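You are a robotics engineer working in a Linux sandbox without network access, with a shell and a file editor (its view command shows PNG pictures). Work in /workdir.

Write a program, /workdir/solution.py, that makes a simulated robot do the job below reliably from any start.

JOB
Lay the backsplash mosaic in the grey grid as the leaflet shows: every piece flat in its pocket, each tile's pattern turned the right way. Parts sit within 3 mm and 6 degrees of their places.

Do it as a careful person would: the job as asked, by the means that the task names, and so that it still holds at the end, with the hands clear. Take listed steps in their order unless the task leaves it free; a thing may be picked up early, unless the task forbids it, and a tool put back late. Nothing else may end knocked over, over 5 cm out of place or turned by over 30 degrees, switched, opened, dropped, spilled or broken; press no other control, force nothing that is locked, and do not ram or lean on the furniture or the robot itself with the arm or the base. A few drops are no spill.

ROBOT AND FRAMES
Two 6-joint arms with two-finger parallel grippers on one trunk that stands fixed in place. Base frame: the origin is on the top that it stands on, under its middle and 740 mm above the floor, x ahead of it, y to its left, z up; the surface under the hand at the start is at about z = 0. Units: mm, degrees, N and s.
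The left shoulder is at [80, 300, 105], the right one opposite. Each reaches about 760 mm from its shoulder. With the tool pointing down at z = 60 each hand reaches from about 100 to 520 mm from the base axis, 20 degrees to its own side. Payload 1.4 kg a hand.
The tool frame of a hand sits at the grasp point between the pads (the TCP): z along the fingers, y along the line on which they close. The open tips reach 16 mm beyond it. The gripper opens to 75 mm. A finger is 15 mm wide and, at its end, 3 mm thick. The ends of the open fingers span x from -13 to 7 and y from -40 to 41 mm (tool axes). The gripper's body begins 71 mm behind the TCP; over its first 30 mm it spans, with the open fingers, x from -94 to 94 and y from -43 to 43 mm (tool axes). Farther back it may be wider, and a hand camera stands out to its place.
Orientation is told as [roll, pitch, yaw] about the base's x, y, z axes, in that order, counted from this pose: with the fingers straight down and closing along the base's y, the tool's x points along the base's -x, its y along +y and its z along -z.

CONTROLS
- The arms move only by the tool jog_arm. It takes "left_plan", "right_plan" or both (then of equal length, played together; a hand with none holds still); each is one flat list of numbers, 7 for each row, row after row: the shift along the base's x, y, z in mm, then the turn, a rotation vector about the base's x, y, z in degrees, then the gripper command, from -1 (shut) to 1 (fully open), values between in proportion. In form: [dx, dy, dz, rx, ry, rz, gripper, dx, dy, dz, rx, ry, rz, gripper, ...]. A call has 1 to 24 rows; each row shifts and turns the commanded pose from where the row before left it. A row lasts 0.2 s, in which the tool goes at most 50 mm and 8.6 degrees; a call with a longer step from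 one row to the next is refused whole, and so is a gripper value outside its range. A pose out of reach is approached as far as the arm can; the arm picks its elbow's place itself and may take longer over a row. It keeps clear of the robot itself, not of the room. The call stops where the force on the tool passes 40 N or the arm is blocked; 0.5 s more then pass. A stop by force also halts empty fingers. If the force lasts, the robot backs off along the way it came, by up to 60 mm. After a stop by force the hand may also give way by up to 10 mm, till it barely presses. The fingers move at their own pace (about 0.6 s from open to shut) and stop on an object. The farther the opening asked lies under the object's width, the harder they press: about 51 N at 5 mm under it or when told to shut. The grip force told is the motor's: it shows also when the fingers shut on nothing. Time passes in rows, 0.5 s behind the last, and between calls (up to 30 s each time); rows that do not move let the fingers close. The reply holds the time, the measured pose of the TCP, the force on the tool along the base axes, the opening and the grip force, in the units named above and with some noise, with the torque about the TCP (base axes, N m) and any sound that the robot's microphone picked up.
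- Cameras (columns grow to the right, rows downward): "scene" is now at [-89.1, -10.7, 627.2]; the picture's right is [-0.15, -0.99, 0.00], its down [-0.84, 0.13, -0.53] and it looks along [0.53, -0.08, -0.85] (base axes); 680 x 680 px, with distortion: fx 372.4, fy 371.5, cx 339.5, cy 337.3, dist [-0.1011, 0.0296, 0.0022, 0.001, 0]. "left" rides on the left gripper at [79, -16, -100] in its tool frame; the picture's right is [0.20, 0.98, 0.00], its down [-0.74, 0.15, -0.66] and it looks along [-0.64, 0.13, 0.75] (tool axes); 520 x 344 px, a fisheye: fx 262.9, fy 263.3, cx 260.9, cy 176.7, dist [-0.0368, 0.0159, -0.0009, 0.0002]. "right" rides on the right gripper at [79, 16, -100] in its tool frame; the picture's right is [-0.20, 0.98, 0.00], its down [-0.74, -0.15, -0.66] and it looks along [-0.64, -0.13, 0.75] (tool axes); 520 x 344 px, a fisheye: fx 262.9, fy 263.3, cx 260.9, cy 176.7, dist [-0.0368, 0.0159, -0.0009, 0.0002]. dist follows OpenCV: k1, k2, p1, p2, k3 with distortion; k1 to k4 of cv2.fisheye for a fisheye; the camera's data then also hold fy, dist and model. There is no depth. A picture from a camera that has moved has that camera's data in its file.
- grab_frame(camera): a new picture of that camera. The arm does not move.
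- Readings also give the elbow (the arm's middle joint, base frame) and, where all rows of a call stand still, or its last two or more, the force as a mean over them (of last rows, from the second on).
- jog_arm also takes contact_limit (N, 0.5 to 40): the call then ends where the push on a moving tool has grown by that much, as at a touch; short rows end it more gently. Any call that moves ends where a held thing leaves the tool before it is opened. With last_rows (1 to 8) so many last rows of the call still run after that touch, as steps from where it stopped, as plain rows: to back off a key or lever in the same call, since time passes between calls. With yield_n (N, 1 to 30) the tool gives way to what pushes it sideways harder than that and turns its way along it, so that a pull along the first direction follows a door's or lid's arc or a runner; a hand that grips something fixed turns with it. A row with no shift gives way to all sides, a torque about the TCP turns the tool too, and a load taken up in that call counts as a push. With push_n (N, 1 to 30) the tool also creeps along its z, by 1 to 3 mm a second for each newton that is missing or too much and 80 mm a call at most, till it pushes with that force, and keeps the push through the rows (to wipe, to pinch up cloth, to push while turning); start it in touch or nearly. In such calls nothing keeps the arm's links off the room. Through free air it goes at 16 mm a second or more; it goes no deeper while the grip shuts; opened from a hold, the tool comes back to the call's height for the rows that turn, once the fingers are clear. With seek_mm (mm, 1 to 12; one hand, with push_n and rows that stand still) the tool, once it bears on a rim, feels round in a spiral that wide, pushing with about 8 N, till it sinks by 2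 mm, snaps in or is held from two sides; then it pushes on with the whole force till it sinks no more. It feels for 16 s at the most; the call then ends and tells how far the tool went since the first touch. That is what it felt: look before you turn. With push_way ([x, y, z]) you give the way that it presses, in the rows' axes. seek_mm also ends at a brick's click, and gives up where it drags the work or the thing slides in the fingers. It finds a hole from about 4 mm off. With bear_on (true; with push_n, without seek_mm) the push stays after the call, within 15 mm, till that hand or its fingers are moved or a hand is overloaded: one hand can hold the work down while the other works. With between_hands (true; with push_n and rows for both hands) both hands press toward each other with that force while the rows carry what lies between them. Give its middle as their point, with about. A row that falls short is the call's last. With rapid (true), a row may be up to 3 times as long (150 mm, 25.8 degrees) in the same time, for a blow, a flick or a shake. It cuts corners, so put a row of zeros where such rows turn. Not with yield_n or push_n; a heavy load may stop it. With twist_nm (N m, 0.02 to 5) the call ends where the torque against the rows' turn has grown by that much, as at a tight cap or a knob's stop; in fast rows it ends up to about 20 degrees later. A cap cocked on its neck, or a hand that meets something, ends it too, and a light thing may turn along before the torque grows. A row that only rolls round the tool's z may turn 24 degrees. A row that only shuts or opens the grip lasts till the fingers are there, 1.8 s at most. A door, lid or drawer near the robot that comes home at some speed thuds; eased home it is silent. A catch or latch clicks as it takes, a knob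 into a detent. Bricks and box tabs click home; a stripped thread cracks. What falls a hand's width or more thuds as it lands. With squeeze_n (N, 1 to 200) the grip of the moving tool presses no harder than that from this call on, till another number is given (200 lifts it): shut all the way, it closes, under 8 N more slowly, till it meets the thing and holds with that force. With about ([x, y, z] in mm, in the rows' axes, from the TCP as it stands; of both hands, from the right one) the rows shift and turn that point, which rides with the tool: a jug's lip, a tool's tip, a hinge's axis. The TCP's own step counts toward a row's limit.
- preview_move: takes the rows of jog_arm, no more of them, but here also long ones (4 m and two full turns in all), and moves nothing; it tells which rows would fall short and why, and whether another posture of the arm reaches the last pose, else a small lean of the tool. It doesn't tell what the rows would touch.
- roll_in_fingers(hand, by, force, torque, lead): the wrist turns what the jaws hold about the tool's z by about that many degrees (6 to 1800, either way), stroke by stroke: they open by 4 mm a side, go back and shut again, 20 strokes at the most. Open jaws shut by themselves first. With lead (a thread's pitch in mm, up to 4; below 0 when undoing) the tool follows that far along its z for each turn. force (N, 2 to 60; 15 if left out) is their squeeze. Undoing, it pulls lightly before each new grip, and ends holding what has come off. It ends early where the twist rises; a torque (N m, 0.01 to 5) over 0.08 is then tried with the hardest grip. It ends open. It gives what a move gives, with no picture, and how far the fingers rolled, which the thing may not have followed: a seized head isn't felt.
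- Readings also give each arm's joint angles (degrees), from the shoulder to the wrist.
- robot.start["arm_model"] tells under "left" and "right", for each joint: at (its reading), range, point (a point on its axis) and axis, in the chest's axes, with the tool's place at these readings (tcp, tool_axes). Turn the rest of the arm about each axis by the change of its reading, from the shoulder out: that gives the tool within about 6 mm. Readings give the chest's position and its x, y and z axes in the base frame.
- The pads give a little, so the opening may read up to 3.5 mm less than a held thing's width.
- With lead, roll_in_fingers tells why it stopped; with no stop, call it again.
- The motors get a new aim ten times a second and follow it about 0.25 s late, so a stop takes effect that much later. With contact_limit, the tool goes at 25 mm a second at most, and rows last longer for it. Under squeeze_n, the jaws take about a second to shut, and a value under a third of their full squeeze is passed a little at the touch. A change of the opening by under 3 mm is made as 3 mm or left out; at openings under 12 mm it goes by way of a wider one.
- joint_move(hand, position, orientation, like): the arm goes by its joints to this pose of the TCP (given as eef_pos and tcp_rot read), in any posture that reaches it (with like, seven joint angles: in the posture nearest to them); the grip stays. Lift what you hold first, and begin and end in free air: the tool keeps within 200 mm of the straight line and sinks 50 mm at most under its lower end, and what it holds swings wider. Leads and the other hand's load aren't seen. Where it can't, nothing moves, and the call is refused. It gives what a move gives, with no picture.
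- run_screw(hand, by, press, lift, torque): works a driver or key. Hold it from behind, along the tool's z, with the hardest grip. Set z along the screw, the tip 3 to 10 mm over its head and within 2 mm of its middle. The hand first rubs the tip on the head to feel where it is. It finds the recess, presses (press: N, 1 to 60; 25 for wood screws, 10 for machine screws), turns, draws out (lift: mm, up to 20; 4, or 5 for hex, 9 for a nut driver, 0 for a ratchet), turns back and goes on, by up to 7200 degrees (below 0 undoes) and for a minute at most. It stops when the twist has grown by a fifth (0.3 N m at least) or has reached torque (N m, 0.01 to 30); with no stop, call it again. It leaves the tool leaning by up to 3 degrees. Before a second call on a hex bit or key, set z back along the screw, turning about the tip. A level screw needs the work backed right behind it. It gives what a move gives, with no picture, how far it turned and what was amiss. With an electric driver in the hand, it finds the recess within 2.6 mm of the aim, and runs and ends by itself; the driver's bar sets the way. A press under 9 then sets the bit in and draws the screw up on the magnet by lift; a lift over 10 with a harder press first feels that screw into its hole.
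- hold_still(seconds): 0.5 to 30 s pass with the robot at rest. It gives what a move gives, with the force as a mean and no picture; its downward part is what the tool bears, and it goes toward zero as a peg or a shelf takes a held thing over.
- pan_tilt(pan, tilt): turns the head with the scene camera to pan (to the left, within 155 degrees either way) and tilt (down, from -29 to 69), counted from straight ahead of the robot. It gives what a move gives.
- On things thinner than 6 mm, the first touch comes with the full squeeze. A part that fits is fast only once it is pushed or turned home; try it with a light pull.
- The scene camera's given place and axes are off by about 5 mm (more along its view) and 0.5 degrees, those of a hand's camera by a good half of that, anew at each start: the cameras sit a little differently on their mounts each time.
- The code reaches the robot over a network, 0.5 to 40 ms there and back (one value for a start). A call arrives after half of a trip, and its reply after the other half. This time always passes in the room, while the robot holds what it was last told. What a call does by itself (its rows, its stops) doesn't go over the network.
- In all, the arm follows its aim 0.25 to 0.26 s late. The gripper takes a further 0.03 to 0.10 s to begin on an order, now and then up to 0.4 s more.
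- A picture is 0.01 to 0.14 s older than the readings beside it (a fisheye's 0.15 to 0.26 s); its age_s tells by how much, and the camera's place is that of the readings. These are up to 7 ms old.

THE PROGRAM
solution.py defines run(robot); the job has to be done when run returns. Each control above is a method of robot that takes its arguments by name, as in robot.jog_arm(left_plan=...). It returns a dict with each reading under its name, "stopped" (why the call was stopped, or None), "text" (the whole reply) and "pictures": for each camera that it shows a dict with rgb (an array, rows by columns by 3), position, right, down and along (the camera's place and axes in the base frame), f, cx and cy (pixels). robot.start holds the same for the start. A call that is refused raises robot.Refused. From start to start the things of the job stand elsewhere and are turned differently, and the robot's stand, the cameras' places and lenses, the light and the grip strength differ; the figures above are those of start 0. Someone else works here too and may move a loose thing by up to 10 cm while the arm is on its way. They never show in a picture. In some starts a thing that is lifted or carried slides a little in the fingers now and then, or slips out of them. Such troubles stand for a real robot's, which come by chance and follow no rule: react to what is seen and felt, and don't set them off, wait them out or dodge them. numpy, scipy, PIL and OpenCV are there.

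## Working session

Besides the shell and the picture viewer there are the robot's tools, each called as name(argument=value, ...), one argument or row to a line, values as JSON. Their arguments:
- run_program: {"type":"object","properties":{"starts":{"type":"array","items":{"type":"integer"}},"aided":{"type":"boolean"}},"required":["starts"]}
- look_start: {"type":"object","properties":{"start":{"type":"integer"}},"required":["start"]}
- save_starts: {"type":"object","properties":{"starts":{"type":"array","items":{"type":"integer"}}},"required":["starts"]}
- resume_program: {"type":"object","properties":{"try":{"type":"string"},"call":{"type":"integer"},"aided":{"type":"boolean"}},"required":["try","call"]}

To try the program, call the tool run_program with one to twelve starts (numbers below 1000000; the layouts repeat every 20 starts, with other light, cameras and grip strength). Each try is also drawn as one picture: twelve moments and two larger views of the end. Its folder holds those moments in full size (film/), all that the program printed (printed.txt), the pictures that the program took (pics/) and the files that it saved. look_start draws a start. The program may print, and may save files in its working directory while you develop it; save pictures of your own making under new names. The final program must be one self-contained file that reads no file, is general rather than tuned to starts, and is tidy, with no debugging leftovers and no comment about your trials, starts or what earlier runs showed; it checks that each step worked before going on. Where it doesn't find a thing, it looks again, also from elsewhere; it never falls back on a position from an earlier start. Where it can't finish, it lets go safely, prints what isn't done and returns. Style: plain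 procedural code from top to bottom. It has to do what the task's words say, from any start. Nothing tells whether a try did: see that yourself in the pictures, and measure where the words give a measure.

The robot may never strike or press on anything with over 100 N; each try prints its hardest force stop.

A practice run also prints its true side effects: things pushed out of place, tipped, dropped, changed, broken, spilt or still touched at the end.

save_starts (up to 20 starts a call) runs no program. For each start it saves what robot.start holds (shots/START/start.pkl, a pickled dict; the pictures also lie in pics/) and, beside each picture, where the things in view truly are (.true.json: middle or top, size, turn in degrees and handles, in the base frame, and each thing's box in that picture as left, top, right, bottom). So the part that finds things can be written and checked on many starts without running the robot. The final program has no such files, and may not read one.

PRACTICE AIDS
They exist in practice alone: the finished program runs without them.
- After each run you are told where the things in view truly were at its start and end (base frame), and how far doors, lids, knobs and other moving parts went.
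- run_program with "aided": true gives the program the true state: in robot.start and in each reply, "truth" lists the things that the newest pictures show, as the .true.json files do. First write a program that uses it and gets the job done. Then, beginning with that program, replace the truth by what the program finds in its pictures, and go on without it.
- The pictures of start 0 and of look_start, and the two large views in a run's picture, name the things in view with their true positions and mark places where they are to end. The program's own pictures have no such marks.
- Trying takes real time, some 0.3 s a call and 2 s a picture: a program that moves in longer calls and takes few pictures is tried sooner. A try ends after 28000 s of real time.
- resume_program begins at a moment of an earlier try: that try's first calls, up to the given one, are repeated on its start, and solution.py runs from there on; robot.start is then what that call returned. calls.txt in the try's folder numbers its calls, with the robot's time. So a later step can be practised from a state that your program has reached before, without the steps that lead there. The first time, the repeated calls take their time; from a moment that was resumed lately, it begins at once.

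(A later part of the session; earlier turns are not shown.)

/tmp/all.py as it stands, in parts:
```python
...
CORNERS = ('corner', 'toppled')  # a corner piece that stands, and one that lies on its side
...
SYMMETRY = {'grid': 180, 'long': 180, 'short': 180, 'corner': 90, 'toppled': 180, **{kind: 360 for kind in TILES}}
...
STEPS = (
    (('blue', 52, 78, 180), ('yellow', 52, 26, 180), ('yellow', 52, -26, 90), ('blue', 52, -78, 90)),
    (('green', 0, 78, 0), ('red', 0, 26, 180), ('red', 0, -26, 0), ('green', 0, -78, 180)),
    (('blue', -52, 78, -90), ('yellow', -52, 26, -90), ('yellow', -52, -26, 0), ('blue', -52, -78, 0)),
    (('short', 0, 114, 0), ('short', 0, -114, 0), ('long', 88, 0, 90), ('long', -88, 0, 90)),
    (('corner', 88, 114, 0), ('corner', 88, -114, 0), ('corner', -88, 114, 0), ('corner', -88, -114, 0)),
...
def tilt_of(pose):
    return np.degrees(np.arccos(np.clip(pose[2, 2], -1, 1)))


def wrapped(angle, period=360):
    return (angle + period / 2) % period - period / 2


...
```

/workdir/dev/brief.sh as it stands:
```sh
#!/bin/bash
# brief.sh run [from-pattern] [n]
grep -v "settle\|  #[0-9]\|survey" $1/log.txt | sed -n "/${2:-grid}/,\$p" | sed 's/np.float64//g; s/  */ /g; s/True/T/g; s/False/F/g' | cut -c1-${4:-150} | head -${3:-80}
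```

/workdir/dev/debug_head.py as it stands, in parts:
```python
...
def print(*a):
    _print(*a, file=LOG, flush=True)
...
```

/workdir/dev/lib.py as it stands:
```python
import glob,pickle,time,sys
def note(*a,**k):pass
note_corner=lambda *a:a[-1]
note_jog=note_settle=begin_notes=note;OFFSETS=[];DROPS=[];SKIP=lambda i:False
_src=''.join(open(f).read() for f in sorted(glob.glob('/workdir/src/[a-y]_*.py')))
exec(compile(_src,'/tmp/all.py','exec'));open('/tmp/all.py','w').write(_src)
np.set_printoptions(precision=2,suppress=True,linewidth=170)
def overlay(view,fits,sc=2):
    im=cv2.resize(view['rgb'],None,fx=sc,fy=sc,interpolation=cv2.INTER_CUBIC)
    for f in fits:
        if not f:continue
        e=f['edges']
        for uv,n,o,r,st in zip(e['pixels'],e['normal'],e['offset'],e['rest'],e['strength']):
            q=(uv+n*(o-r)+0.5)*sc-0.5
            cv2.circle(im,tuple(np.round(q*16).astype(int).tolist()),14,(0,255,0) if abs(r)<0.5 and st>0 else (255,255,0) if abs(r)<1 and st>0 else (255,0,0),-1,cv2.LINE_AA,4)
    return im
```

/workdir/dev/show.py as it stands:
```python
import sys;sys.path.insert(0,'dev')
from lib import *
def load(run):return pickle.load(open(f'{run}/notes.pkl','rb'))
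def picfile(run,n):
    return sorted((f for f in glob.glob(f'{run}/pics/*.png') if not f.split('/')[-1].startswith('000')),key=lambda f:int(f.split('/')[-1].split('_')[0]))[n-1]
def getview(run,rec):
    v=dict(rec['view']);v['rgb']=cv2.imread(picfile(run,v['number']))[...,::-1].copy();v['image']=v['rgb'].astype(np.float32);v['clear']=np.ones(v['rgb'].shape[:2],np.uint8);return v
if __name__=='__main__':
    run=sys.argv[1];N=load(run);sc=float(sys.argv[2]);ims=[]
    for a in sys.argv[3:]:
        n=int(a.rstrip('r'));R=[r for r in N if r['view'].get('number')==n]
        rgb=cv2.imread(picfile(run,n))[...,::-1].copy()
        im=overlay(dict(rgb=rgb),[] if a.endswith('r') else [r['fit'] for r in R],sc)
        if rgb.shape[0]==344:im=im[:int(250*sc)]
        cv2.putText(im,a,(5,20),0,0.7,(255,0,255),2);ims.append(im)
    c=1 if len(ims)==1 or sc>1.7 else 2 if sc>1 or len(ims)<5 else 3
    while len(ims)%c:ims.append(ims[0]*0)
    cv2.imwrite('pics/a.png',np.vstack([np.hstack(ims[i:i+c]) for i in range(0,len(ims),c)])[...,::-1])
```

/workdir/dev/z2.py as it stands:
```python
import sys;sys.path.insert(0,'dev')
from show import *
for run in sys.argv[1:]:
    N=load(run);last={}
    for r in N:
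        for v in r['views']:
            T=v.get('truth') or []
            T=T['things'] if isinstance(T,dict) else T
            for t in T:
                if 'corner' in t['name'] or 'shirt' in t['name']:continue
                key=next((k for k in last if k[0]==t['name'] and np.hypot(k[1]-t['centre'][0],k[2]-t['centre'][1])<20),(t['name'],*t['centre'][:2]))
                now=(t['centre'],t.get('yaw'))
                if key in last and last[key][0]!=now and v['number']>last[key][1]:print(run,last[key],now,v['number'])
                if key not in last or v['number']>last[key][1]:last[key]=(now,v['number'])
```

```bash
cd /workdir && export OMP_NUM_THREADS=1 && python3 dev/z2.py runs/020_start{0,3,10,2} | grep -v "tile'\|strip'" | cut -c1-200 | head -20; for s in 0 3 10 2; do echo == $s; grep -c "piece at" runs/020_start$s/log.txt; grep "piece at\|FALLEN\|PUT BACK\|STOP\|NO PLAN\|rubbed\|empty" runs/020_start$s/log.txt | grep -v verify | sed 's/ piece at//; s/  */ /g' | cut -c1-90 | awk '{printf "%s | ", $0} END{print ""}' | cut -c1-2600; done
```

```text
runs/020_start0 (([337.0, 14.0, 52.0], 180.0), 17) ([338.0, 13.0, 37.0], 180.0) 18
runs/020_start0 (([338.0, 13.0, 37.0], 180.0), 18) ([337.0, 13.0, 25.0], 180.0) 19
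runs/020_start0 (([337.0, 13.0, 25.0], 180.0), 19) ([337.0, 12.0, 21.0], 180.0) 20
runs/020_start0 (([338.0, -36.0, 53.0], -180.0), 25) ([337.0, -39.0, 36.0], 180.0) 26
runs/020_start0 (([337.0, -39.0, 36.0], 180.0), 26) ([337.0, -39.0, 27.0], 180.0) 27
runs/020_start0 (([337.0, -39.0, 27.0], 180.0), 27) ([337.0, -39.0, 21.0], 180.0) 28
runs/020_start0 (([337.0, 12.0, 21.0], 180.0), 32) ([337.0, 12.0, 21.0], -180.0) 33
runs/020_start0 (([338.0, -91.0, 51.0], 90.0), 33) ([337.0, -92.0, 37.0], 90.0) 34
runs/020_start0 (([337.0, -92.0, 37.0], 90.0), 34) ([336.0, -91.0, 28.0], 90.0) 35
runs/020_start0 (([336.0, -91.0, 28.0], 90.0), 35) ([337.0, -91.0, 21.0], 90.0) 36
runs/020_start0 (([337.0, -143.0, 51.0], 90.0), 41) ([337.0, -143.0, 37.0], 90.0) 42
runs/020_start0 (([337.0, -143.0, 37.0], 90.0), 42) ([337.0, -143.0, 27.0], 90.0) 43
runs/020_start0 (([337.0, -143.0, 27.0], 90.0), 43) ([337.0, -143.0, 21.0], 90.0) 44
runs/020_start0 (([285.0, 13.0, 52.0], 0.0), 49) ([284.0, 12.0, 36.0], 0.0) 50
runs/020_start0 (([284.0, 12.0, 36.0], 0.0), 50) ([286.0, 13.0, 26.0], 0.0) 51
runs/020_start0 (([286.0, 13.0, 26.0], 0.0), 51) ([285.0, 13.0, 21.0], 0.0) 52
runs/020_start0 (([285.0, -38.0, 52.0], 180.0), 57) ([285.0, -40.0, 37.0], 180.0) 58
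runs/020_start0 (([285.0, -40.0, 37.0], 180.0), 58) ([284.0, -39.0, 27.0], 180.0) 59
runs/020_start0 (([284.0, -39.0, 27.0], 180.0), 59) ([285.0, -38.0, 27.0], -180.0) 60
runs/020_start0 (([285.0, -38.0, 27.0], -180.0), 60) ([285.0, -39.0, 21.0], 180.0) 61
== 0
42
blue (52, 78) ('left', 0, 180, 12.1) [356. 129.] t 127.0 # 14 | yellow (52, 26) ('left', -7, 90, 14.0) [270. 209.] t 167.4 # 22 | yellow (52, -26) ('right', 0, 270, 12.5) [ 357. -329.] t 226.7 # 30 | blue (52, -78) ('right', 0, 270, 12.3) [184. 128.] t 266.6 # 38 | green (0, 78) ('right', 0, 0, 3.4) [ 273. -251.] t 314.8 # 46 | red (0, 26) ('right', 0, 270, 6.0) [ 273. -331.] t 355.8 # 54 | red (0, -26) ('left', -7, 0, 4.7) [356. 209.] t 414.5 # 63 | green (0, -78) ('right', 0, 180, 2.8) [ 357. -251.] t 468.7 # 71 | blue (-52, 78) ('right', 7, 90, 9.5) [ 187. -252.] t 513.2 # 79 | yellow (-52, 26) ('right', 14, 180, 11.6) [ 187. -330.] t 551.8 # 87 | yellow (-52, -26) ('left', 0, 0, 3.4) [270. 129.] t 605.1 # 95 | blue (-52, -78) ('left', 7, 180, 6.7) [186. 208.] t 648.6 # 103 | short (0, 114) ('left', 0, 0, 5.0) [290. 281.] t 741.6 # 111 | short (0, -114) ('right', 0, 0, 2.5) [ 293. -403.] t 795.1 # 120 | long (88, 0) ('right', 0, 0, 5.3) [ 292. -453.] t 829.9 # 128 | long (-88, 0) ('left', 0, 0, 2.7) [289. 329.] t 886.8 # 136 | corner (88, 114) ('left', 0, 0, 25.5) [422. 131.] t 1085.2 # 167 | corner (88, -114) ('right', -7, 90, 17.2) [ 428. -184.] t 1153.8 # 176 | corner (-88, 114) ('left', 0, 90, 7.7) [410. 235.] t 1227.7 # 187 | corner (-88, -114) ('right', -22, 0, 60.1) relay [ 477. -349.] t 1305.9 # 198 | corner (-88, -114) ('left', -30, 180, 25.6) relay [293. 15.] t 1383.7 # 204 | corner (-88, -114) ('right', 0, 90, 8.2) [288. -87.] t 1475.2 # 210 | 
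== 3
49
blue (52, 78) ('left', 0, 180, 15.8) [348. 72.] t 141.1 # 16 |  rubbed [ 1.14 -3.08 1.23 -0.63 -0.32 0.07] [2.8, -2.2, 5.8] | yellow (52, 26) ('right', 0, 270, 10.8) [ 349. -386.] t 225.2 # 28 | yellow (52, -26) ('right', 0, 0, 9.3) [262. 70.] t 266.8 # 36 | blue (52, -78) ('right', 0, 180, 14.3) [178. 71.] t 319.9 # 46 | green (0, 78) ('right', 0, 0, 3.6) [ 351. -308.] t 362.2 # 54 | red (0, 26) ('right', 0, 270, 11.3) [ 265. -390.] t 405.4 # 63 | red (0, -26) ('left', -14, 270, 8.4) [346. 152.] t 466.2 # 71 | green (0, -78) ('right', 0, 270, 3.2) [ 265. -308.] t 545.7 # 79 | blue (-52, 78) ('left', 0, 90, 13.4) [178. 151.] t 598.2 # 88 | yellow (-52, 26) ('left', 0, 90, 9.9) [260. 150.] t 642.5 # 96 | yellow (-52, -26) ('right', 7, 90, 6.5) [ 179. -387.] t 692.2 # 104 | blue (-52, -78) ('right', 22, 90, 14.3) [ 179. -309.] t 732.0 # 112 | short (0, 114) ('left', 0, 0, 5.0) [282. 224.] t 797.0 # 121 | short (0, -114) ('right', 0, 0, 2.5) [ 285. -457.] t 849.4 # 129 | short (0, -114) ('right', 0, 0, 6.1) [ 286. -232.] t 892.4 # 138 | long (88, 0) ('right', 0, 180, 8.1) [178. -77.] t 998.8 # 152 | long (88, 0) ('left', -22, 0, 17.6) [ 184. -145.] t 1085.2 # 168 |  empty 8.7 | long (88, 0) ('left', -14, 0, 12.5) [ 185. -148.] t 1164.3 # 174 | long (88, 0) ('right', 0, 180, 16.4) [ 184. -147.] t 1234.2 # 180 |  empty 0.0 |  STOP None ['left hand out of reach, approached as far as the arm can: row 12 (row 12: the | long (88, 0) ('right', 0, 0, 5.6) [ 285. -511.] t 1413.7 # 200 | long (-88, 0) ('left', 0, 0, 3.3) [279. 272.] t 1473.7 # 209 | corner (88, 114) ('left', -7, 0, 17.1) [414. 72.] t 1793.0 # 247 | corner (88, -114) ('right', -38, 90, 45.8) [410. 162.] t 1862.1 # 257 | corner (-88, 114) ('right', -30, 0, 66.6) relay [ 468. -380.] t 1941.3 # 268 | corner (-88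, 114) ('left', -30, 180, 25.3) relay [283. -40.] t 2036.9 # 274 | corner (-88, 114) ('right', 0, 90, 7.7) [281. -94.] t 2128.5 # 280 | corner (-88, -114) ('right', -30, 180, 25.9) relay [ 425. -239.] t 2181.5 # 291 | corner (-88, -114) ('right', 30, 0, 25.2) relay [ 286. -203.] t 2267.2 # 297 | corner (-88, -114) ('right', 0, 90, 9.5) [280. -40.] t 2328.0 # 303 | 
== 10
47
blue (52, 78) ('left', -14, 180, 13.5) [398. 73.] t 125.9 # 14 | yellow (52, 26) ('right', 0, 270, 11.2) [ 393. -385.] t 199.6 # 23 | yellow (52, -26) ('right', -7, 0, 9.6) [314. 73.] t 246.3 # 32 | blue (52, -78) ('right', 0, 0, 9.0) [ 223. -306.] t 296.9 # 40 | green (0, 78) ('right', 0, 0, 3.1) [ 309. -307.] t 363.4 # 48 | red (0, 26) ('right', 0, 270, 17.3) [ 307. -385.] t 406.8 # 56 | red (0, -26) ('left', -22, 270, 14.6) [400. 153.] t 460.5 # 64 | green (0, -78) ('right', 0, 180, 2.7) [ 395. -307.] t 555.9 # 73 | blue (-52, 78) ('left', 0, 90, 5.6) [230. 154.] t 620.9 # 82 | yellow (-52, 26) ('left', -7, 90, 8.6) [314. 155.] t 672.0 # 90 | yellow (-52, -26) ('right', 0, 90, 3.6) [ 223. -384.] t 730.9 # 98 | blue (-52, -78) ('right', 0, 90, 3.6) [228. 74.] t 774.4 # 107 | short (0, 114) ('left', 0, 0, 5.1) [334. 228.] t 834.8 # 115 | short (0, -114) ('right', 0, 0, 2.2) [ 323. -459.] t 890.7 # 123 | short (0, -114) ('right', 0, 0, 2.2) [ 329. -461.] t 908.4 # 127 | long (88, 0) ('right', 0, 0, 6.4) [ 325. -507.] t 956.0 # 135 | long (-88, 0) ('left', -7, 0, 3.9) [333. 276.] t 1022.2 # 144 | long (-88, 0) ('right', 0, 180, 3.0) [ 243. -119.] t 1108.5 # 153 | corner (88, 114) ('left', -14, 90, 35.2) [468. 15.] t 1293.9 # 182 | corner (88, 114) ('right', -14, 0, 38.4) [ 431. -460.] t 1378.0 # 188 | corner (88, 114) ('right', -22, 90, 30.5) [468. 15.] t 1484.5 # 202 | corner (88, -114) ('right', 0, 0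, 8.3) [ 450. -358.] t 1756.1 # 225 | corner (-88, 114) ('left', -22, 0, 51.1) relay [468. 15.] t 1848.6 # 236 | corner (-88, 114) ('right', 0, 90, 8.4) [334. -38.] t 1924.5 # 242 | corner (-88, -114) ('left', -38, 0, 91.5) relay [529. 92.] t 2011.2 # 253 | corner (-88, -114) ('right', -30, 180, 24.8) relay [335. -37.] t 2098.2 # 259 | corner (-88, -114) ('right', 0, 270, 8.1) [ 329. -202.] t 2167.3 # 265 | 
== 2
47
blue (52, 78) ('left', -14, 180, 14.6) [406. 86.] t 127.1 # 14 |  rubbed [ 0.61 -2.29 0.38 -0.62 -0.36 0.01] [2.9, -2.2, 5.5] |  rubbed [ 1.7 -3.64 0.84 -0.88 -0.6 0.12] [1.3, -3.2, 5.9] |  rubbed [-0.5 -2.98 0.54 -0.42 -0.2 -0.17] [2.2, -1.9, 7.2] | blue (52, 78) ('right', -7, 180, 10.1) [393. -26.] t 267.7 # 33 | yellow (52, 26) ('right', 0, 270, 12.8) [ 405. -372.] t 312.8 # 40 | yellow (52, -26) ('right', -7, 0, 11.2) [320. 86.] t 358.0 # 49 | blue (52, -78) ('right', 7, 0, 7.9) [236. 165.] t 406.6 # 57 | green (0, 78) ('right', 0, 0, 2.9) [ 321. -294.] t 457.9 # 65 | red (0, 26) ('left', -14, 90, 16.7) [406. 166.] t 512.1 # 73 | red (0, -26) ('right', 0, 0, 3.2) [ 321. -374.] t 586.9 # 81 | green (0, -78) ('right', 0, 180, 2.7) [ 405. -294.] t 637.0 # 89 | blue (-52, 78) ('right', 0, 90, 5.5) [236. 85.] t 681.4 # 97 | yellow (-52, 26) ('left', -14, 0, 11.3) [320. 166.] t 732.9 # 106 | yellow (-52, 26) ('left', -14, 90, 11.5) [319. 165.] t 754.9 # 110 | yellow (-52, -26) ('right', 0, 90, 3.7) [ 235. -373.] t 821.3 # 118 | yellow (-52, -26) ('right', 0, 90, 3.6) [ 238. -375.] t 837.6 # 122 | blue (-52, -78) ('right', 0, 90, 3.9) [ 235. -297.] t 885.9 # 129 | short (0, 114) ('left', -7, 0, 6.0) [340. 241.] t 942.8 # 137 | short (0, 114) ('right', 0, 0, 8.6) [344. 9.] t 994.5 # 145 | short (0, 114) ('right', 0, 0, 6.4) [339. 10.] t 1038.9 # 153 | short (0, -114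) ('right', 0, 0, 2.2) [ 338. -440.] t 1072.5 # 161 | short (0, -114) ('right', 0, 0, 5.6) [ 343. -218.] t 1111.5 # 169 | long (88, 0) ('right', 0, 0, 6.5) [ 339. -491.] t 1150.3 # 176 | long (-88, 0) ('left', -7, 0, 4.2) [340. 292.] t 1210.7 # 184 | long (-88, 0) ('right', 0, 180, 3.0) [ 253. -111.] t 1287.0 # 192 | corner (88, 114) ('left', -30, 90, 69.7) [512. 110.] t 1529.6 # 225 | corner (88, -114) ('right', -22, 90, 39.9) [482. -1.] t 1609.7 # 236 | corner (-88, 114) ('right', -7, 90, 21.7) [ 492. -279.] t 1662.6 # 247 | corner (-88, -114) ('right', 0, 90, 8.6) [ 453. -462.] t 1719.2 # 256 | 
```

```bash
cd /workdir && export OMP_NUM_THREADS=1 && cat > dev/fin.py <<'EOF'
import sys;sys.path.insert(0,'dev')
from show import *
TRAY={**{k:(285,-65) for k in(0,9,13)},**{k:(285,-165) for k in(1,4,11,19)},**{k:(335,-115) for k in(2,5,8,10,12,15,16,17,18)},**{k:(285,-115) for k in(3,6,7,14)}}
for run in sys.argv[1:]:
    N=load(run);c=np.array(TRAY[int(run.split('start')[1])%20]);P=[s for st in STEPS for s in st];last={};leaf=[]
    for r in N:
        for v in r['views']:
            T=v.get('truth') or [];T=T['things'] if isinstance(T,dict) else T
            for t in T:
                if 'leaflet' in t['name'] and (not leaf or (leaf[-1][1]!=t['centre'] and v['number']>leaf[-1][0])):leaf.append((v['number'],t['centre']))
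                for i,(k,x,y,yaw) in enumerate(P):
                    if k in t['name'] and np.hypot(*(np.array(t['centre'][:2])-c-(x,y)))<12 and v['number']>=last.get(i,(0,))[0]:
                        last[i]=(v['number'],np.array(t['centre'])-(*(c+(x,y)),0),wrapped(t['yaw']-yaw,SYMMETRY[k]),t['tilt'])
    bad=[(i,last.get(i)) for i in range(20) if i not in last or np.abs(last[i][1][:2]).max()>2.5 or abs(last[i][1][2]-(21 if i<12 else 24 if i<16 else 26))>0.6 or abs(last[i][2])>5 or last[i][3]>3]
    print(run,'bad',bad,'cubes',[(last[i][0],*last[i][1],last[i][2],last[i][3]) for i in range(16,20) if i in last].__repr__().replace('np.float64',''),'leaflet',leaf)
EOF
python3 dev/fin.py runs/020_start{0,3,10,2}; bash dev/brief.sh runs/020_start3 "^short piece at (0, -114)" 110 170 | grep -v "hand False\|faults"
```

```text
runs/020_start0 bad [(18, None)] cubes [(237, (1.0), (1.0), (26.0), 0.0, 0), (239, (0.0), (0.0), (26.0), 0.0, 0), (239, (0.0), (1.0), (26.0), 0.0, 0)] leaflet [(153, [564.0, -99.0, 133.0])]
runs/020_start3 bad [(18, None)] cubes [(328, (1.0), (-1.0), (26.0), 0.0, 0), (330, (0.0), (0.0), (26.0), 0.0, 0), (330, (0.0), (1.0), (26.0), 0.0, 0)] leaflet [(227, [555.0, -140.0, 133.0])]
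runs/020_start10 bad [] cubes [(296, (1.0), (-1.0), (26.0), 0.0, 0), (300, (0.0), (0.0), (26.0), 0.0, 0), (303, (1.0), (0.0), (26.0), 0.0, 0), (301, (1.0), (-1.0), (26.0), 0.0, 0)] leaflet [(171, [605.0, -140.0, 133.0]), (293, [605.0, -141.0, 133.0])]
runs/020_start2 bad [] cubes [(264, (0.0), (0.0), (26.0), 0.0, 0), (265, (0.0), (-1.0), (26.0), 1.0, 0), (265, (0.0), (-1.0), (26.0), 0.0, 0), (261, (0.0), (0.0), (26.0), 1.0, 0)] leaflet [(214, [605.0, -140.0, 133.0])]
short piece at (0, -114) ('right', 0, 0, 2.5) [ 285. -457.] t 849.4 # 129
 locate short 0.82 1.0 [ 0.92 -6.06 1.58 -0.07 0.86 0.33] 35.6 1.0 34.1
 close 0.99 [-0.52 -0.38 0.09 -0. -0.04 -0.09] [ 285.26 -463.66 34.14] 0.1
 hand T 0.73 [-0.18 0.27 0.01 -0.01 0.7 -0.12] gap 15.1
 slid? 0.98 [ 2.41 0.53 -1.07 0.16 3.74 0.46]
 hand F 1.0 [ 0.12 -0.04 -0.03 0.06 0.14 0.06] gap 15.1
 hand F 0.98 [ 0.04 -0.16 0. -0. -0.65 0. ] gap 15.1
 servo [ 0.85 -0.19] [0.88 0.34] [4.31 4.32 6.55 6.57] 5.6
 hand F 1.0 [ 0.05 -0.19 0.01 -0.01 -0.74 -0. ] gap 15.1
 servo [ 0.11 -0.26] [0.13 0.42] [4.69 4.64 4.52 4.47] 5.3
 examine short 0.99 [ 2.51 -0.04 1.92 -1.59 -1.56 0.26] [ 286.43 -232.33 32.92] 2.2 [136, 137, 138] [T, T, T]
 TRUTH short border strip [288.0, -229.0, 25.0] 0.0 2 [16.0, 35.0]
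 SEAT short 2.13 [ 2.91 -0.47] [ 0.1 -0.35 4.21 3.77]
short piece at (0, -114) ('right', 0, 0, 6.1) [ 286. -232.] t 892.4 # 138
 close 0.97 [ 0.19 -0.2 0.01 0. -0.01 0.05] [ 286.62 -232.53 32.93] 2.2
 hand T 0.72 [-0.41 0.31 -0.01 0.03 0.63 0.09] gap 15.1
 slid? 1.0 [ 0.05 0.48 -0.77 0.08 2.89 0.51]
 hand F 1.0 [ 0.09 -0.03 -0.02 0.05 0.24 0.08] gap 15.1
 hand F 1.0 [ 0.06 -0.18 0.01 -0.01 -0.67 -0.01] gap 15.1
 servo [0.11 0.22] [0.16 0.54] [3.79 3.83 6.14 6.18] 5
 examine short 1.0 [ 0.23 -0.07 -0.21 -0.97 -0.11 0.32] [ 284.15 -232.36 30.79] 1.0 [143, 144, 145] [T, T, T]
 TRUTH short border strip [286.0, -229.0, 24.0] 0.0 0 [16.0, 31.0]
 SEAT short 0.34 [ 0.26 -0.33] [-0.21 -0.48 0.06 -0.21]
long piece at (88, 0) ('right', 0, 180, 8.1) [178. -77.] t 998.8 # 152
 locate long 0.34 0.59 [ 10.14 -67.96 8.55 0.04 -0.05 -3.97] 42.6 0 42.6
 locate long 0.31 0.39 [ 8.92 -91.71 0.38 -0.26 0.07 -5.95] 34.4 0.41 31.0
 locate long 0.27 0.34 [-29.02 107.65 4.13 -0.16 -0.02 7.59] 38.1 0.33 34.0
 examine long 0.78 [ 1.16 7.96 -7.07 -0.11 40.69 0.24] [179.27 -68.93 26.93] 40.7 [154, 155, 156] [T, T, T]
 examine long 0.98 [ 5.52 -72.39 -12.15 0. -40.7 0.22] [ 184.79 -141.31 14.78] 0.3 [159, 160, 161] [T, T, T]
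 examine long 0.65 [ -0.61 -4.15 10.47 -0.05 -24.49 0.21] [ 184.19 -145.47 25.25] 24.5 [164, 165, 166] [T, T, T]
 SEAT long 82.85 [-26.88 181.17] [-0.23 -6.86 -1.94 -8.57]
long piece at (88, 0) ('left', -22, 0, 17.6) [ 184. -145.] t 1085.2 # 168
 close 0.56 [-0.25 0.03 -0. -0. 0. -0.3 ] [ 183.94 -145.44 25.25] 24.5
 empty 8.7
 examine long 0.76 [ 0.91 -2.09 -1.07 0.43 8.22 0.08] [ 184.84 -147.52 24.18] 16.3 [170, 171, 172] [T, T, T]
 SEAT long 83.14 [-28.85 182.54] [-3.93 -8.41 -4.02 -8.5 ]
long piece at (88, 0) ('left', -14, 0, 12.5) [ 185. -148.] t 1164.3 # 174
 close 0.82 [-0.03 -0.2 0. -0.02 0. 0.01] [ 184.81 -147.73 24.19] 16.3
 examine long 0.8 [-0.49 0.56 0.85 0.08 -6.91 -0.03] [ 184.32 -147.17 25.04] 23.2 [176, 177, 178] [T, T, T]
 SEAT long 82.74 [-28.48 181.36] [-1.62 -7.92 -1.58 -7.88]
long piece at (88, 0) ('right', 0, 180, 16.4) [ 184. -147.] t 1234.2 # 180
 close 0.56 [ 0.01 0.05 0. 0.01 -0. -0.05] [ 184.34 -147.12 25.04] 23.2
 empty 0.0
 examine long 0.78 [-1.82 0.4 7.21 -0.35 75.13 -0.19] [ 182.51 -146.72 32.25] 51.9 [182, 183, 184] [T, T, T]
 STOP None ['left hand out of reach, approached as far as the arm can: row 12 (row 12: the arm would meet the other arm; short by 1.0 mm and 6.0 degrees)'] [ 5.15 -23.22 
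 examine long 0.9 [-1.89 1.67 -6.21 -2.12 4.41 0.78] [ 180.62 -145.06 26.03] 56.4 [187, 188] [T, T]
long piece at (88, 0) ('right', 0, 0, 5.6) [ 285. -511.] t 1413.7 # 200
 locate long 0.84 1.0 [-0.19 -2.05 0.84 -0.08 0.41 0.55] 34.8 1.0 34.0
 close 0.95 [-0.1 -0.34 0.06 -0.01 -0.18 -0.22] [ 285.12 -513.56 34.08] 0.2
 hand T 0.82 [ 1. 0.38 0.03 -0.06 0.93 -0.3 ] gap 15.2
 hand F 0.76 [0. 0.13 0. 0. 0.44 0.01] gap 15.2
 hand F 0.93 [-0.01 0.19 -0.01 0.04 0.86 0.12] gap 15.2
 servo [-0.37 0.93] [0.41 1.42] [7.12 7.15 4.55 4.58] 5
 hand F 0.98 [-0. 0.23 -0.01 0.03 0.9 0.09] gap 15.2
 servo [-0.53 0.44] [0.55 0.67] [5.38 5.41 4.49 4.52] 5
 examine long 0.95 [ 0.42 0.47 0.02 0.01 -0.05 0.05] [ 371.89 -117.47 31.02] 0.0 [207, 208, 209] [T, T, T]
 TRUTH long border strip [374.0, -115.0, 24.0] 90.0 0 [16.0, 31.0]
 SEAT long 0.34 [ 0.47 -0.44] [0.02 0.01 0.04 0.02]
long piece at (-88, 0) ('left', 0, 0, 3.3) [279. 272.] t 1473.7 # 209
 locate long 0.82 1.0 [ 3.16 4.76 1.48 0.02 0.5 -0.16] 35.5 1.0 34.1
 close 0.96 [ 0.27 1.28 0.08 0.02 -0.27 0.29] [282.56 277.93 34.14] 0.4
 hand T 0.82 [-0.34 0.07 -0.05 -0.08 1.25 -0.11] gap 15.3
 hand F 0.87 [ 0.38 -0. -0.03 -0.07 0.8 -0.11] gap 15.3
 hand F 0.96 [ 2.72 -0.03 -0.02 -0.05 0.45 -0.02] gap 15.3
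 servo [-1.43 -0.74] [1.49 1.49] [5.12 5.13 7.16 7.17] 6.5
 hand F 1.0 [ 2.67 0.02 -0.02 -0.04 0.26 -0.03] gap 15.3
 servo [-0.38 0.15] [0.39 0.26] [4.66 4.66 5.29 5.29] 6.1
 examine long 0.98 [-0.76 -0.77 0.46 0.22 1.47 0.01] [ 194.71 -119.41 31.46] 1.5 [216, 217, 218] [T, T, T]
 TRUTH long border strip [197.0, -116.0, 24.0] -90.0 0 [16.0, 31.0]
 SEAT long 0.53 [-0.71 1.15] [-0.14 0.27 0.66 1.08]
 examine corner 1.08 [ 5.88 58.47 0.16 -0. -0.03 -2.01] [409.77 162.3 31.16] 0.0 [219, 220, 221, 222, 223] [T, F, F, F, T]
 TRUTH corner tile [413.0, 165.0, 22.0] -75.0 0 [12.0, 31.0]
 examine corner 1.37 [-0.24 0.15 -0.6 0. -0.01 -0.09] [409.53 162.45 30.56] 0.0 [226, 227, 228, 229, 230] [F, T, T, F, F]
 TRUTH corner tile [413.0, 165.0, 22.0] -75.0 0 [12.0, 31.0]
 examine corner 1.2 [ 1.23 -0.72 -0.27 0. 0.02 -13.95] [414.13 72.33 30.73] 0.0 [231, 232, 233, 234, 235] [T, T, T, F, T]
 TRUTH corner tile [417.0, 75.0, 22.0] -90.0 0 [12.0, 31.0]
 examine toppled 1.23 [ 3.12 -1.58 -2.95 0.02 0.02 88.37] [ 468.26 -379.63 16.05] 0.0 [236, 237, 238, 239, 240] [T, T, F, F, T]
 TRUTH corner tile [469.0, -377.0, 8.0] 104.0 90 [0.0, 16.0]
 examine toppled 1.27 [-1.62 -1.48 -1.57 -0.06 -0.01 63.2 ] [ 424.7 -238.93 29.43] 0.1 [243, 244, 245, 246, 247] [T, T, T, T, T]
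 TRUTH corner tile [426.0, -236.0, 22.0] -40.0 0 [12.0, 31.0]
corner piece at (88, 114) ('left', -7, 0, 17.1) [414. 72.] t 1793.0 # 247
 close 1.58 [ 0.68 1.49 -0.06 -0.54 0.27 0.58] [414.81 73.81 30.67] 0.6
 hand 0.92 0.91 [-0.86 0.1 0. 0.79 -1.77 -0.13] gap 15.0
 servo [0.35 1.11] [0.36 1.12] [5.76 5.81 5.82 5.87] 5
 servo [0.02 0.07] [0.03 0.08] [5.01 5.01 5.04 5.04] 5
 examine corner 1.19 [ 0.14 -0.61 -0.2 -0.02 -0.01 0.71] [371.16 -4.55 34.8 ] 0.0 [253, 254, 255, 256, 257] [T, T, T, T, T]
 TRUTH corner tile [374.0, -2.0, 26.0] -90.0 0 [16.0, 35.0]
 SEAT corner 0.33 [ 0.14 -0.62] [-0.19 -0.2 -0.19 -0.2 ]
corner piece at (88, -114) ('right', -38, 90, 45.8) [410. 162.] t 1862.1 # 257
 close 0.83 [ 0.49 -1.93 0.16 -0.56 0.05 2.22] [410.02 160.52 30.72] 0.6
 hand 0.77 0.73 [ 1.16 -0.03 -0.05 0.07 0.29 -0.05] gap 15.0
 servo [0.22 0.14] [0.23 0.15] [6.18 6.17 6.17 6.16] 7.4
 examine corner 1.28 [ 0.64 0.07 0.05 -0. 0. -0.74] [ 372.57 -231.87 35.05] 0.0 [262, 263, 264, 265, 266] [T, T, T, T, T]
 SEAT corner 0.34 [0.64 0.07] [0.05 0.05 0.05 0.05]
corner piece at (-88, 114) ('right', -30, 0, 66.6) relay [ 468. -380.] t 1941.3 # 268
 close 1.16 [-1.04 -1.15 0.22 -0.33 0.31 2.88] [ 467.22 -380.77 16.27] 0.5
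 examine toppled 1.39 [ 0.22 0.68 -0.2 -0. -0. -0.1 ] [283.38 -39.6 41.8 ] 0.0 [270, 271, 272, 273, 274] [T, T, T, T, T]
 TRUTH green tile [285.0, -37.0, 21.0] 0.0 0 [16.0, 26.0]
 SEAT toppled 40.12 [ 88.23 -35.32] [6.8 6.8 6.8 6.8]
corner piece at (-88, 114) ('left', -30, 180, 25.3) relay [283. -40.] t 2036.9 # 274
 close 1.02 [ 0.17 -0.15 0.01 0.01 0.08 -0.29] [283.55 -39.76 41.81] 0.1
 examine corner 1.44 [-1.99 -1.51 -0.19 -0.04 0.03 -1.97] [281.38 -93.8 44.81] 0.1 [276, 277, 278, 279, 280] [T, T, T, T, T]
 TRUTH red tile [285.0, -89.0, 21.0] -180.0 0 [16.0, 26.0]
 SEAT corner 40.78 [ 85.99 -89.52] [9.82 9.81 9.81 9.8 ]
```

```bash
cd /workdir && export OMP_NUM_THREADS=1 && grep -n "survey" runs/020_start3/log.txt | cut -c1-80 | tail -12; python3 dev/show.py runs/020_start3 1.4 154 159 160 165; 
```

```text
12:  survey yellow 0.84 [260. 150.] -90
13:  survey corner 0.84 [404. 104.] -75
14:  survey green 0.83 [ 351. -308.] -90
15:  survey corner 0.82 [413.  73.] -75
16:  survey red 0.81 [ 265. -390.] 90
17:  survey corner 0.81 [ 465. -378.] -75
18:  survey corner 0.8 [ 426. -237.] -15
19:  survey short 0.78 [282. 224.] 0
20:  survey short 0.75 [ 285. -457.] 0
21:  survey long 0.74 [279. 272.] 0
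422:  survey long 0.57 [178. -77.] -90
491:  survey long 0.82 [ 285. -511.] 0
```

View /workdir/pics/a.png

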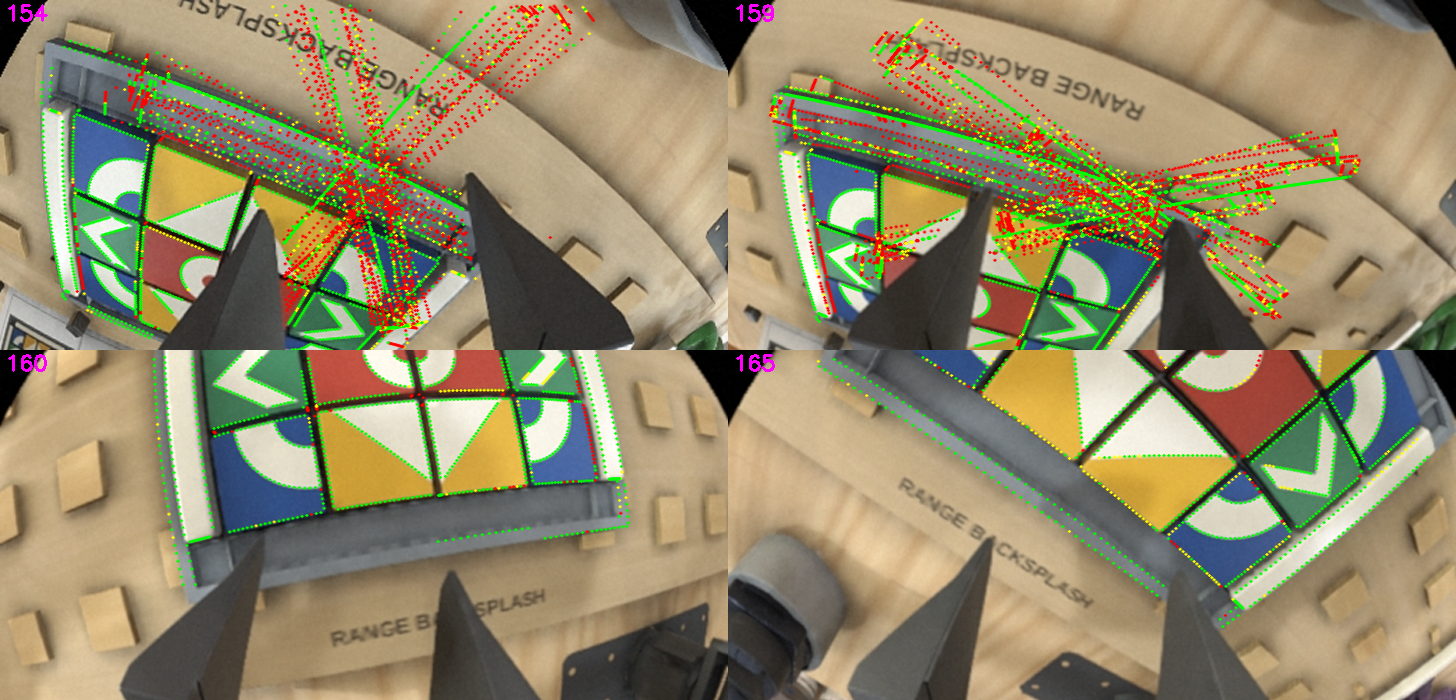

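```bash
cd /workdir && export OMP_NUM_THREADS=1 && cat > dev/z8.py <<'EOF'
import sys;sys.path.insert(0,'dev')
from show import *
for run in sys.argv[1:]:
    N=load(run);G={}
    for r in N:
        if 'result' in r and r['caller']=='corner_fits':G.setdefault(tuple(v['number'] for v in r['views']),[]).append(r)
    for k,R in G.items():
        best={kind:max((r for r in R if r['tag']==kind),key=lambda r:r['result'][1]) for kind in CORNERS}
        p=best['corner']['result'][0][:3,3]
        T=[t for v in R[0]['views'] for t in (v.get('truth') or []) if 'corner' in t['name'] and np.hypot(*(np.array(t['centre'][:2])-p[:2]))<14]
        fl={kind:max(r['result'][1] for r in R if r['tag']==kind and tilt_of(r['result'][0])<0.6) for kind in CORNERS}
        print(run[-7:],k[0],len(k),len(R),p.round(),'flat up %.2f top %.2f | any up %.2f top %.2f'%(fl['corner'],fl['toppled'],best['corner']['result'][1],best['toppled']['result'][1]),'z',best['toppled']['result'][0][2,3].round(1),T and (T[-1]['tilt'],T[-1]['yaw']))
EOF
python3 dev/z8.py runs/020_start{0,3,10,2}
```

```text
_start0 146 5 9 [410. 235.  32.] flat up 1.25 top 1.04 | any up 1.27 top 1.07 z 30.6 []
_start0 153 5 9 [ 477. -349.   15.] flat up 0.98 top 1.43 | any up 1.17 top 1.44 z 15.2 (90, 81.0)
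_start0 158 5 9 [ 428. -184.   31.] flat up 1.36 top 1.13 | any up 1.39 top 1.16 z 29.8 (0, 145.0)
_start0 163 5 9 [422. 131.  31.] flat up 1.32 top 1.14 | any up 1.34 top 1.18 z 31.2 (0, -90.0)
_start0 172 5 9 [380.  54.  35.] flat up 1.31 top 0.73 | any up 1.31 top 1.02 z 34.9 (0, -90.0)
_start0 181 5 9 [ 380. -174.   35.] flat up 1.35 top 0.84 | any up 1.37 top 1.04 z 33.2 []
_start0 192 5 9 [203.  53.  35.] flat up 1.30 top 0.78 | any up 1.30 top 1.17 z 35.1 []
_start0 200 5 9 [291.  15.  45.] flat up 0.94 top 1.29 | any up 0.94 top 1.29 z 41.8 []
_start0 206 5 9 [288. -87.  45.] flat up 1.44 top 1.10 | any up 1.45 top 1.15 z 44.1 []
_start0 215 5 9 [ 204. -175.   35.] flat up 1.42 top 0.77 | any up 1.43 top 1.05 z 35.1 []
_start0 228 5 9 [380.  54.  35.] flat up 1.20 top 0.86 | any up 1.20 top 1.02 z 35.0 []
_start0 235 5 9 [ 380. -174.   35.] flat up 1.19 top 0.81 | any up 1.19 top 1.02 z 34.5 (0, 90.0)
_start3 219 5 45 [410. 163.  30.] flat up 1.08 top 1.04 | any up 1.12 top 1.09 z 29.5 []
_start3 226 5 9 [409. 162.  30.] flat up 1.37 top 1.25 | any up 1.43 top 1.28 z 29.8 (0, -75.0)
_start3 231 5 9 [414.  72.  31.] flat up 1.20 top 1.10 | any up 1.22 top 1.12 z 29.9 (0, -90.0)
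_start3 236 5 9 [ 467. -380.   17.] flat up 0.97 top 1.23 | any up 1.08 top 1.26 z 16.1 []
_start3 243 5 9 [ 425. -238.   30.] flat up 1.24 top 1.35 | any up 1.29 top 1.39 z 29.4 (0, -40.0)
_start3 253 5 9 [371.  -5.  35.] flat up 1.19 top 0.75 | any up 1.19 top 0.98 z 34.8 (0, -90.0)
_start3 262 5 9 [ 373. -232.   35.] flat up 1.28 top 0.90 | any up 1.29 top 1.14 z 34.4 []
_start3 270 5 9 [282. -40.  45.] flat up 0.88 top 1.39 | any up 0.88 top 1.39 z 41.8 []
_start3 276 5 9 [281. -94.  45.] flat up 1.45 top 1.12 | any up 1.45 top 1.13 z 43.7 []
_start3 285 5 9 [195.  -5.  35.] flat up 1.19 top 0.71 | any up 1.23 top 1.00 z 35.2 []
_start3 293 5 9 [ 285. -202.   45.] flat up 0.98 top 1.54 | any up 0.98 top 1.59 z 42.2 []
_start3 299 5 9 [280. -40.  45.] flat up 1.30 top 1.08 | any up 1.31 top 1.14 z 43.8 []
_start3 308 5 9 [ 196. -232.   35.] flat up 1.38 top 0.76 | any up 1.38 top 1.12 z 34.9 (0, 180.0)
_start3 319 5 9 [371.  -4.  35.] flat up 1.23 top 0.89 | any up 1.23 top 1.11 z 34.9 []
_start3 326 5 9 [ 372. -232.   35.] flat up 1.30 top 0.96 | any up 1.30 top 1.19 z 34.4 (0, 0.0)
start10 161 5 9 [ 431. -460.   31.] flat up 1.39 top 1.06 | any up 1.42 top 1.12 z 30.4 []
start10 168 5 9 [468.  15.  31.] flat up 1.35 top 1.07 | any up 1.35 top 1.21 z 30.4 (0, -7.0)
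start10 173 5 9 [ 450. -358.   32.] flat up 1.44 top 1.16 | any up 1.46 top 1.23 z 31.5 (0, 102.0)
start10 178 3 45 [528.  92.  16.] flat up 0.74 top 0.98 | any up 0.88 top 1.00 z 15.3 []
start10 184 5 9 [468.  15.  31.] flat up 1.22 top 0.98 | any up 1.22 top 1.00 z 30.0 (0, -7.0)
start10 193 5 45 [467.  16.  31.] flat up 1.06 top 1.01 | any up 1.12 top 1.12 z 29.6 (0, -7.0)
start10 198 5 45 [530.  93.  15.] flat up 0.38 top 0.28 | any up 0.70 top 1.11 z 30.1 (90, -88.0)
start10 204 5 45 [421.  -4.  35.] flat up 1.13 top 1.09 | any up 1.13 top 1.09 z 29.6 (0, 180.0)
start10 209 5 45 [468.  15.  30.] flat up 1.07 top 0.77 | any up 1.16 top 1.11 z 29.7 (0, -7.0)
start10 214 5 45 [421.  -4.  35.] flat up 1.03 top 0.62 | any up 1.12 top 0.89 z 13.5 []
start10 221 5 45 [421.  -4.  35.] flat up 0.96 top 0.58 | any up 0.97 top 0.77 z 35.3 (0, 180.0)
start10 230 5 9 [ 418. -232.   35.] flat up 1.18 top 0.78 | any up 1.21 top 1.03 z 34.9 []
start10 238 5 9 [334. -38.  45.] flat up 1.36 top 0.88 | any up 1.36 top 1.01 z 44.6 []
start10 247 5 9 [245.  -1.  35.] flat up 1.19 top 0.67 | any up 1.21 top 0.94 z 34.5 []
start10 255 5 9 [334. -37.  45.] flat up 0.70 top 1.33 | any up 0.70 top 1.34 z 42.1 []
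start10 261 5 9 [ 329. -202.   45.] flat up 1.15 top 0.94 | any up 1.18 top 0.98 z 43.7 []
start10 270 5 9 [ 242. -230.   35.] flat up 1.34 top 0.74 | any up 1.34 top 1.01 z 35.6 []
start10 283 5 45 [421.  -4.  35.] flat up 1.04 top 0.87 | any up 1.04 top 0.91 z 34.6 []
start10 290 5 9 [ 418. -232.   35.] flat up 1.19 top 0.75 | any up 1.22 top 1.02 z 35.1 (0, -90.0)
start10 295 5 9 [245.  -2.  35.] flat up 1.39 top 0.90 | any up 1.39 top 1.05 z 34.8 (0, -90.0)
start10 300 5 45 [ 242. -230.   35.] flat up 0.96 top 0.86 | any up 0.96 top 0.88 z 35.1 (0, 0.0)
_start2 205 5 9 [ 453. -462.   30.] flat up 1.48 top 1.20 | any up 1.49 top 1.21 z 28.5 []
_start2 212 5 9 [482.  -1.  31.] flat up 1.21 top 1.00 | any up 1.23 top 1.00 z 30.3 (0, 120.0)
_start2 218 3 9 [512. 110.  18.] flat up 1.10 top 0.87 | any up 1.17 top 1.00 z 17.7 (0, 89.0)
_start2 221 5 9 [ 492. -279.   31.] flat up 1.40 top 1.05 | any up 1.42 top 1.21 z 30.3 (0, 163.0)
_start2 230 5 9 [429.  10.  35.] flat up 1.28 top 0.72 | any up 1.28 top 1.00 z 34.7 []
_start2 241 5 9 [ 429. -219.   35.] flat up 1.34 top 0.89 | any up 1.37 top 1.07 z 33.9 []
_start2 252 5 45 [253.   9.  35.] flat up 1.09 top 0.79 | any up 1.12 top 0.97 z 34.3 (0, 180.0)
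_start2 261 5 9 [ 253. -219.   35.] flat up 1.27 top 0.79 | any up 1.27 top 1.18 z 34.9 (0, -89.0)
_start2 272 5 45 [429.  10.  35.] flat up 1.09 top 0.91 | any up 1.10 top 1.01 z 34.6 []
```

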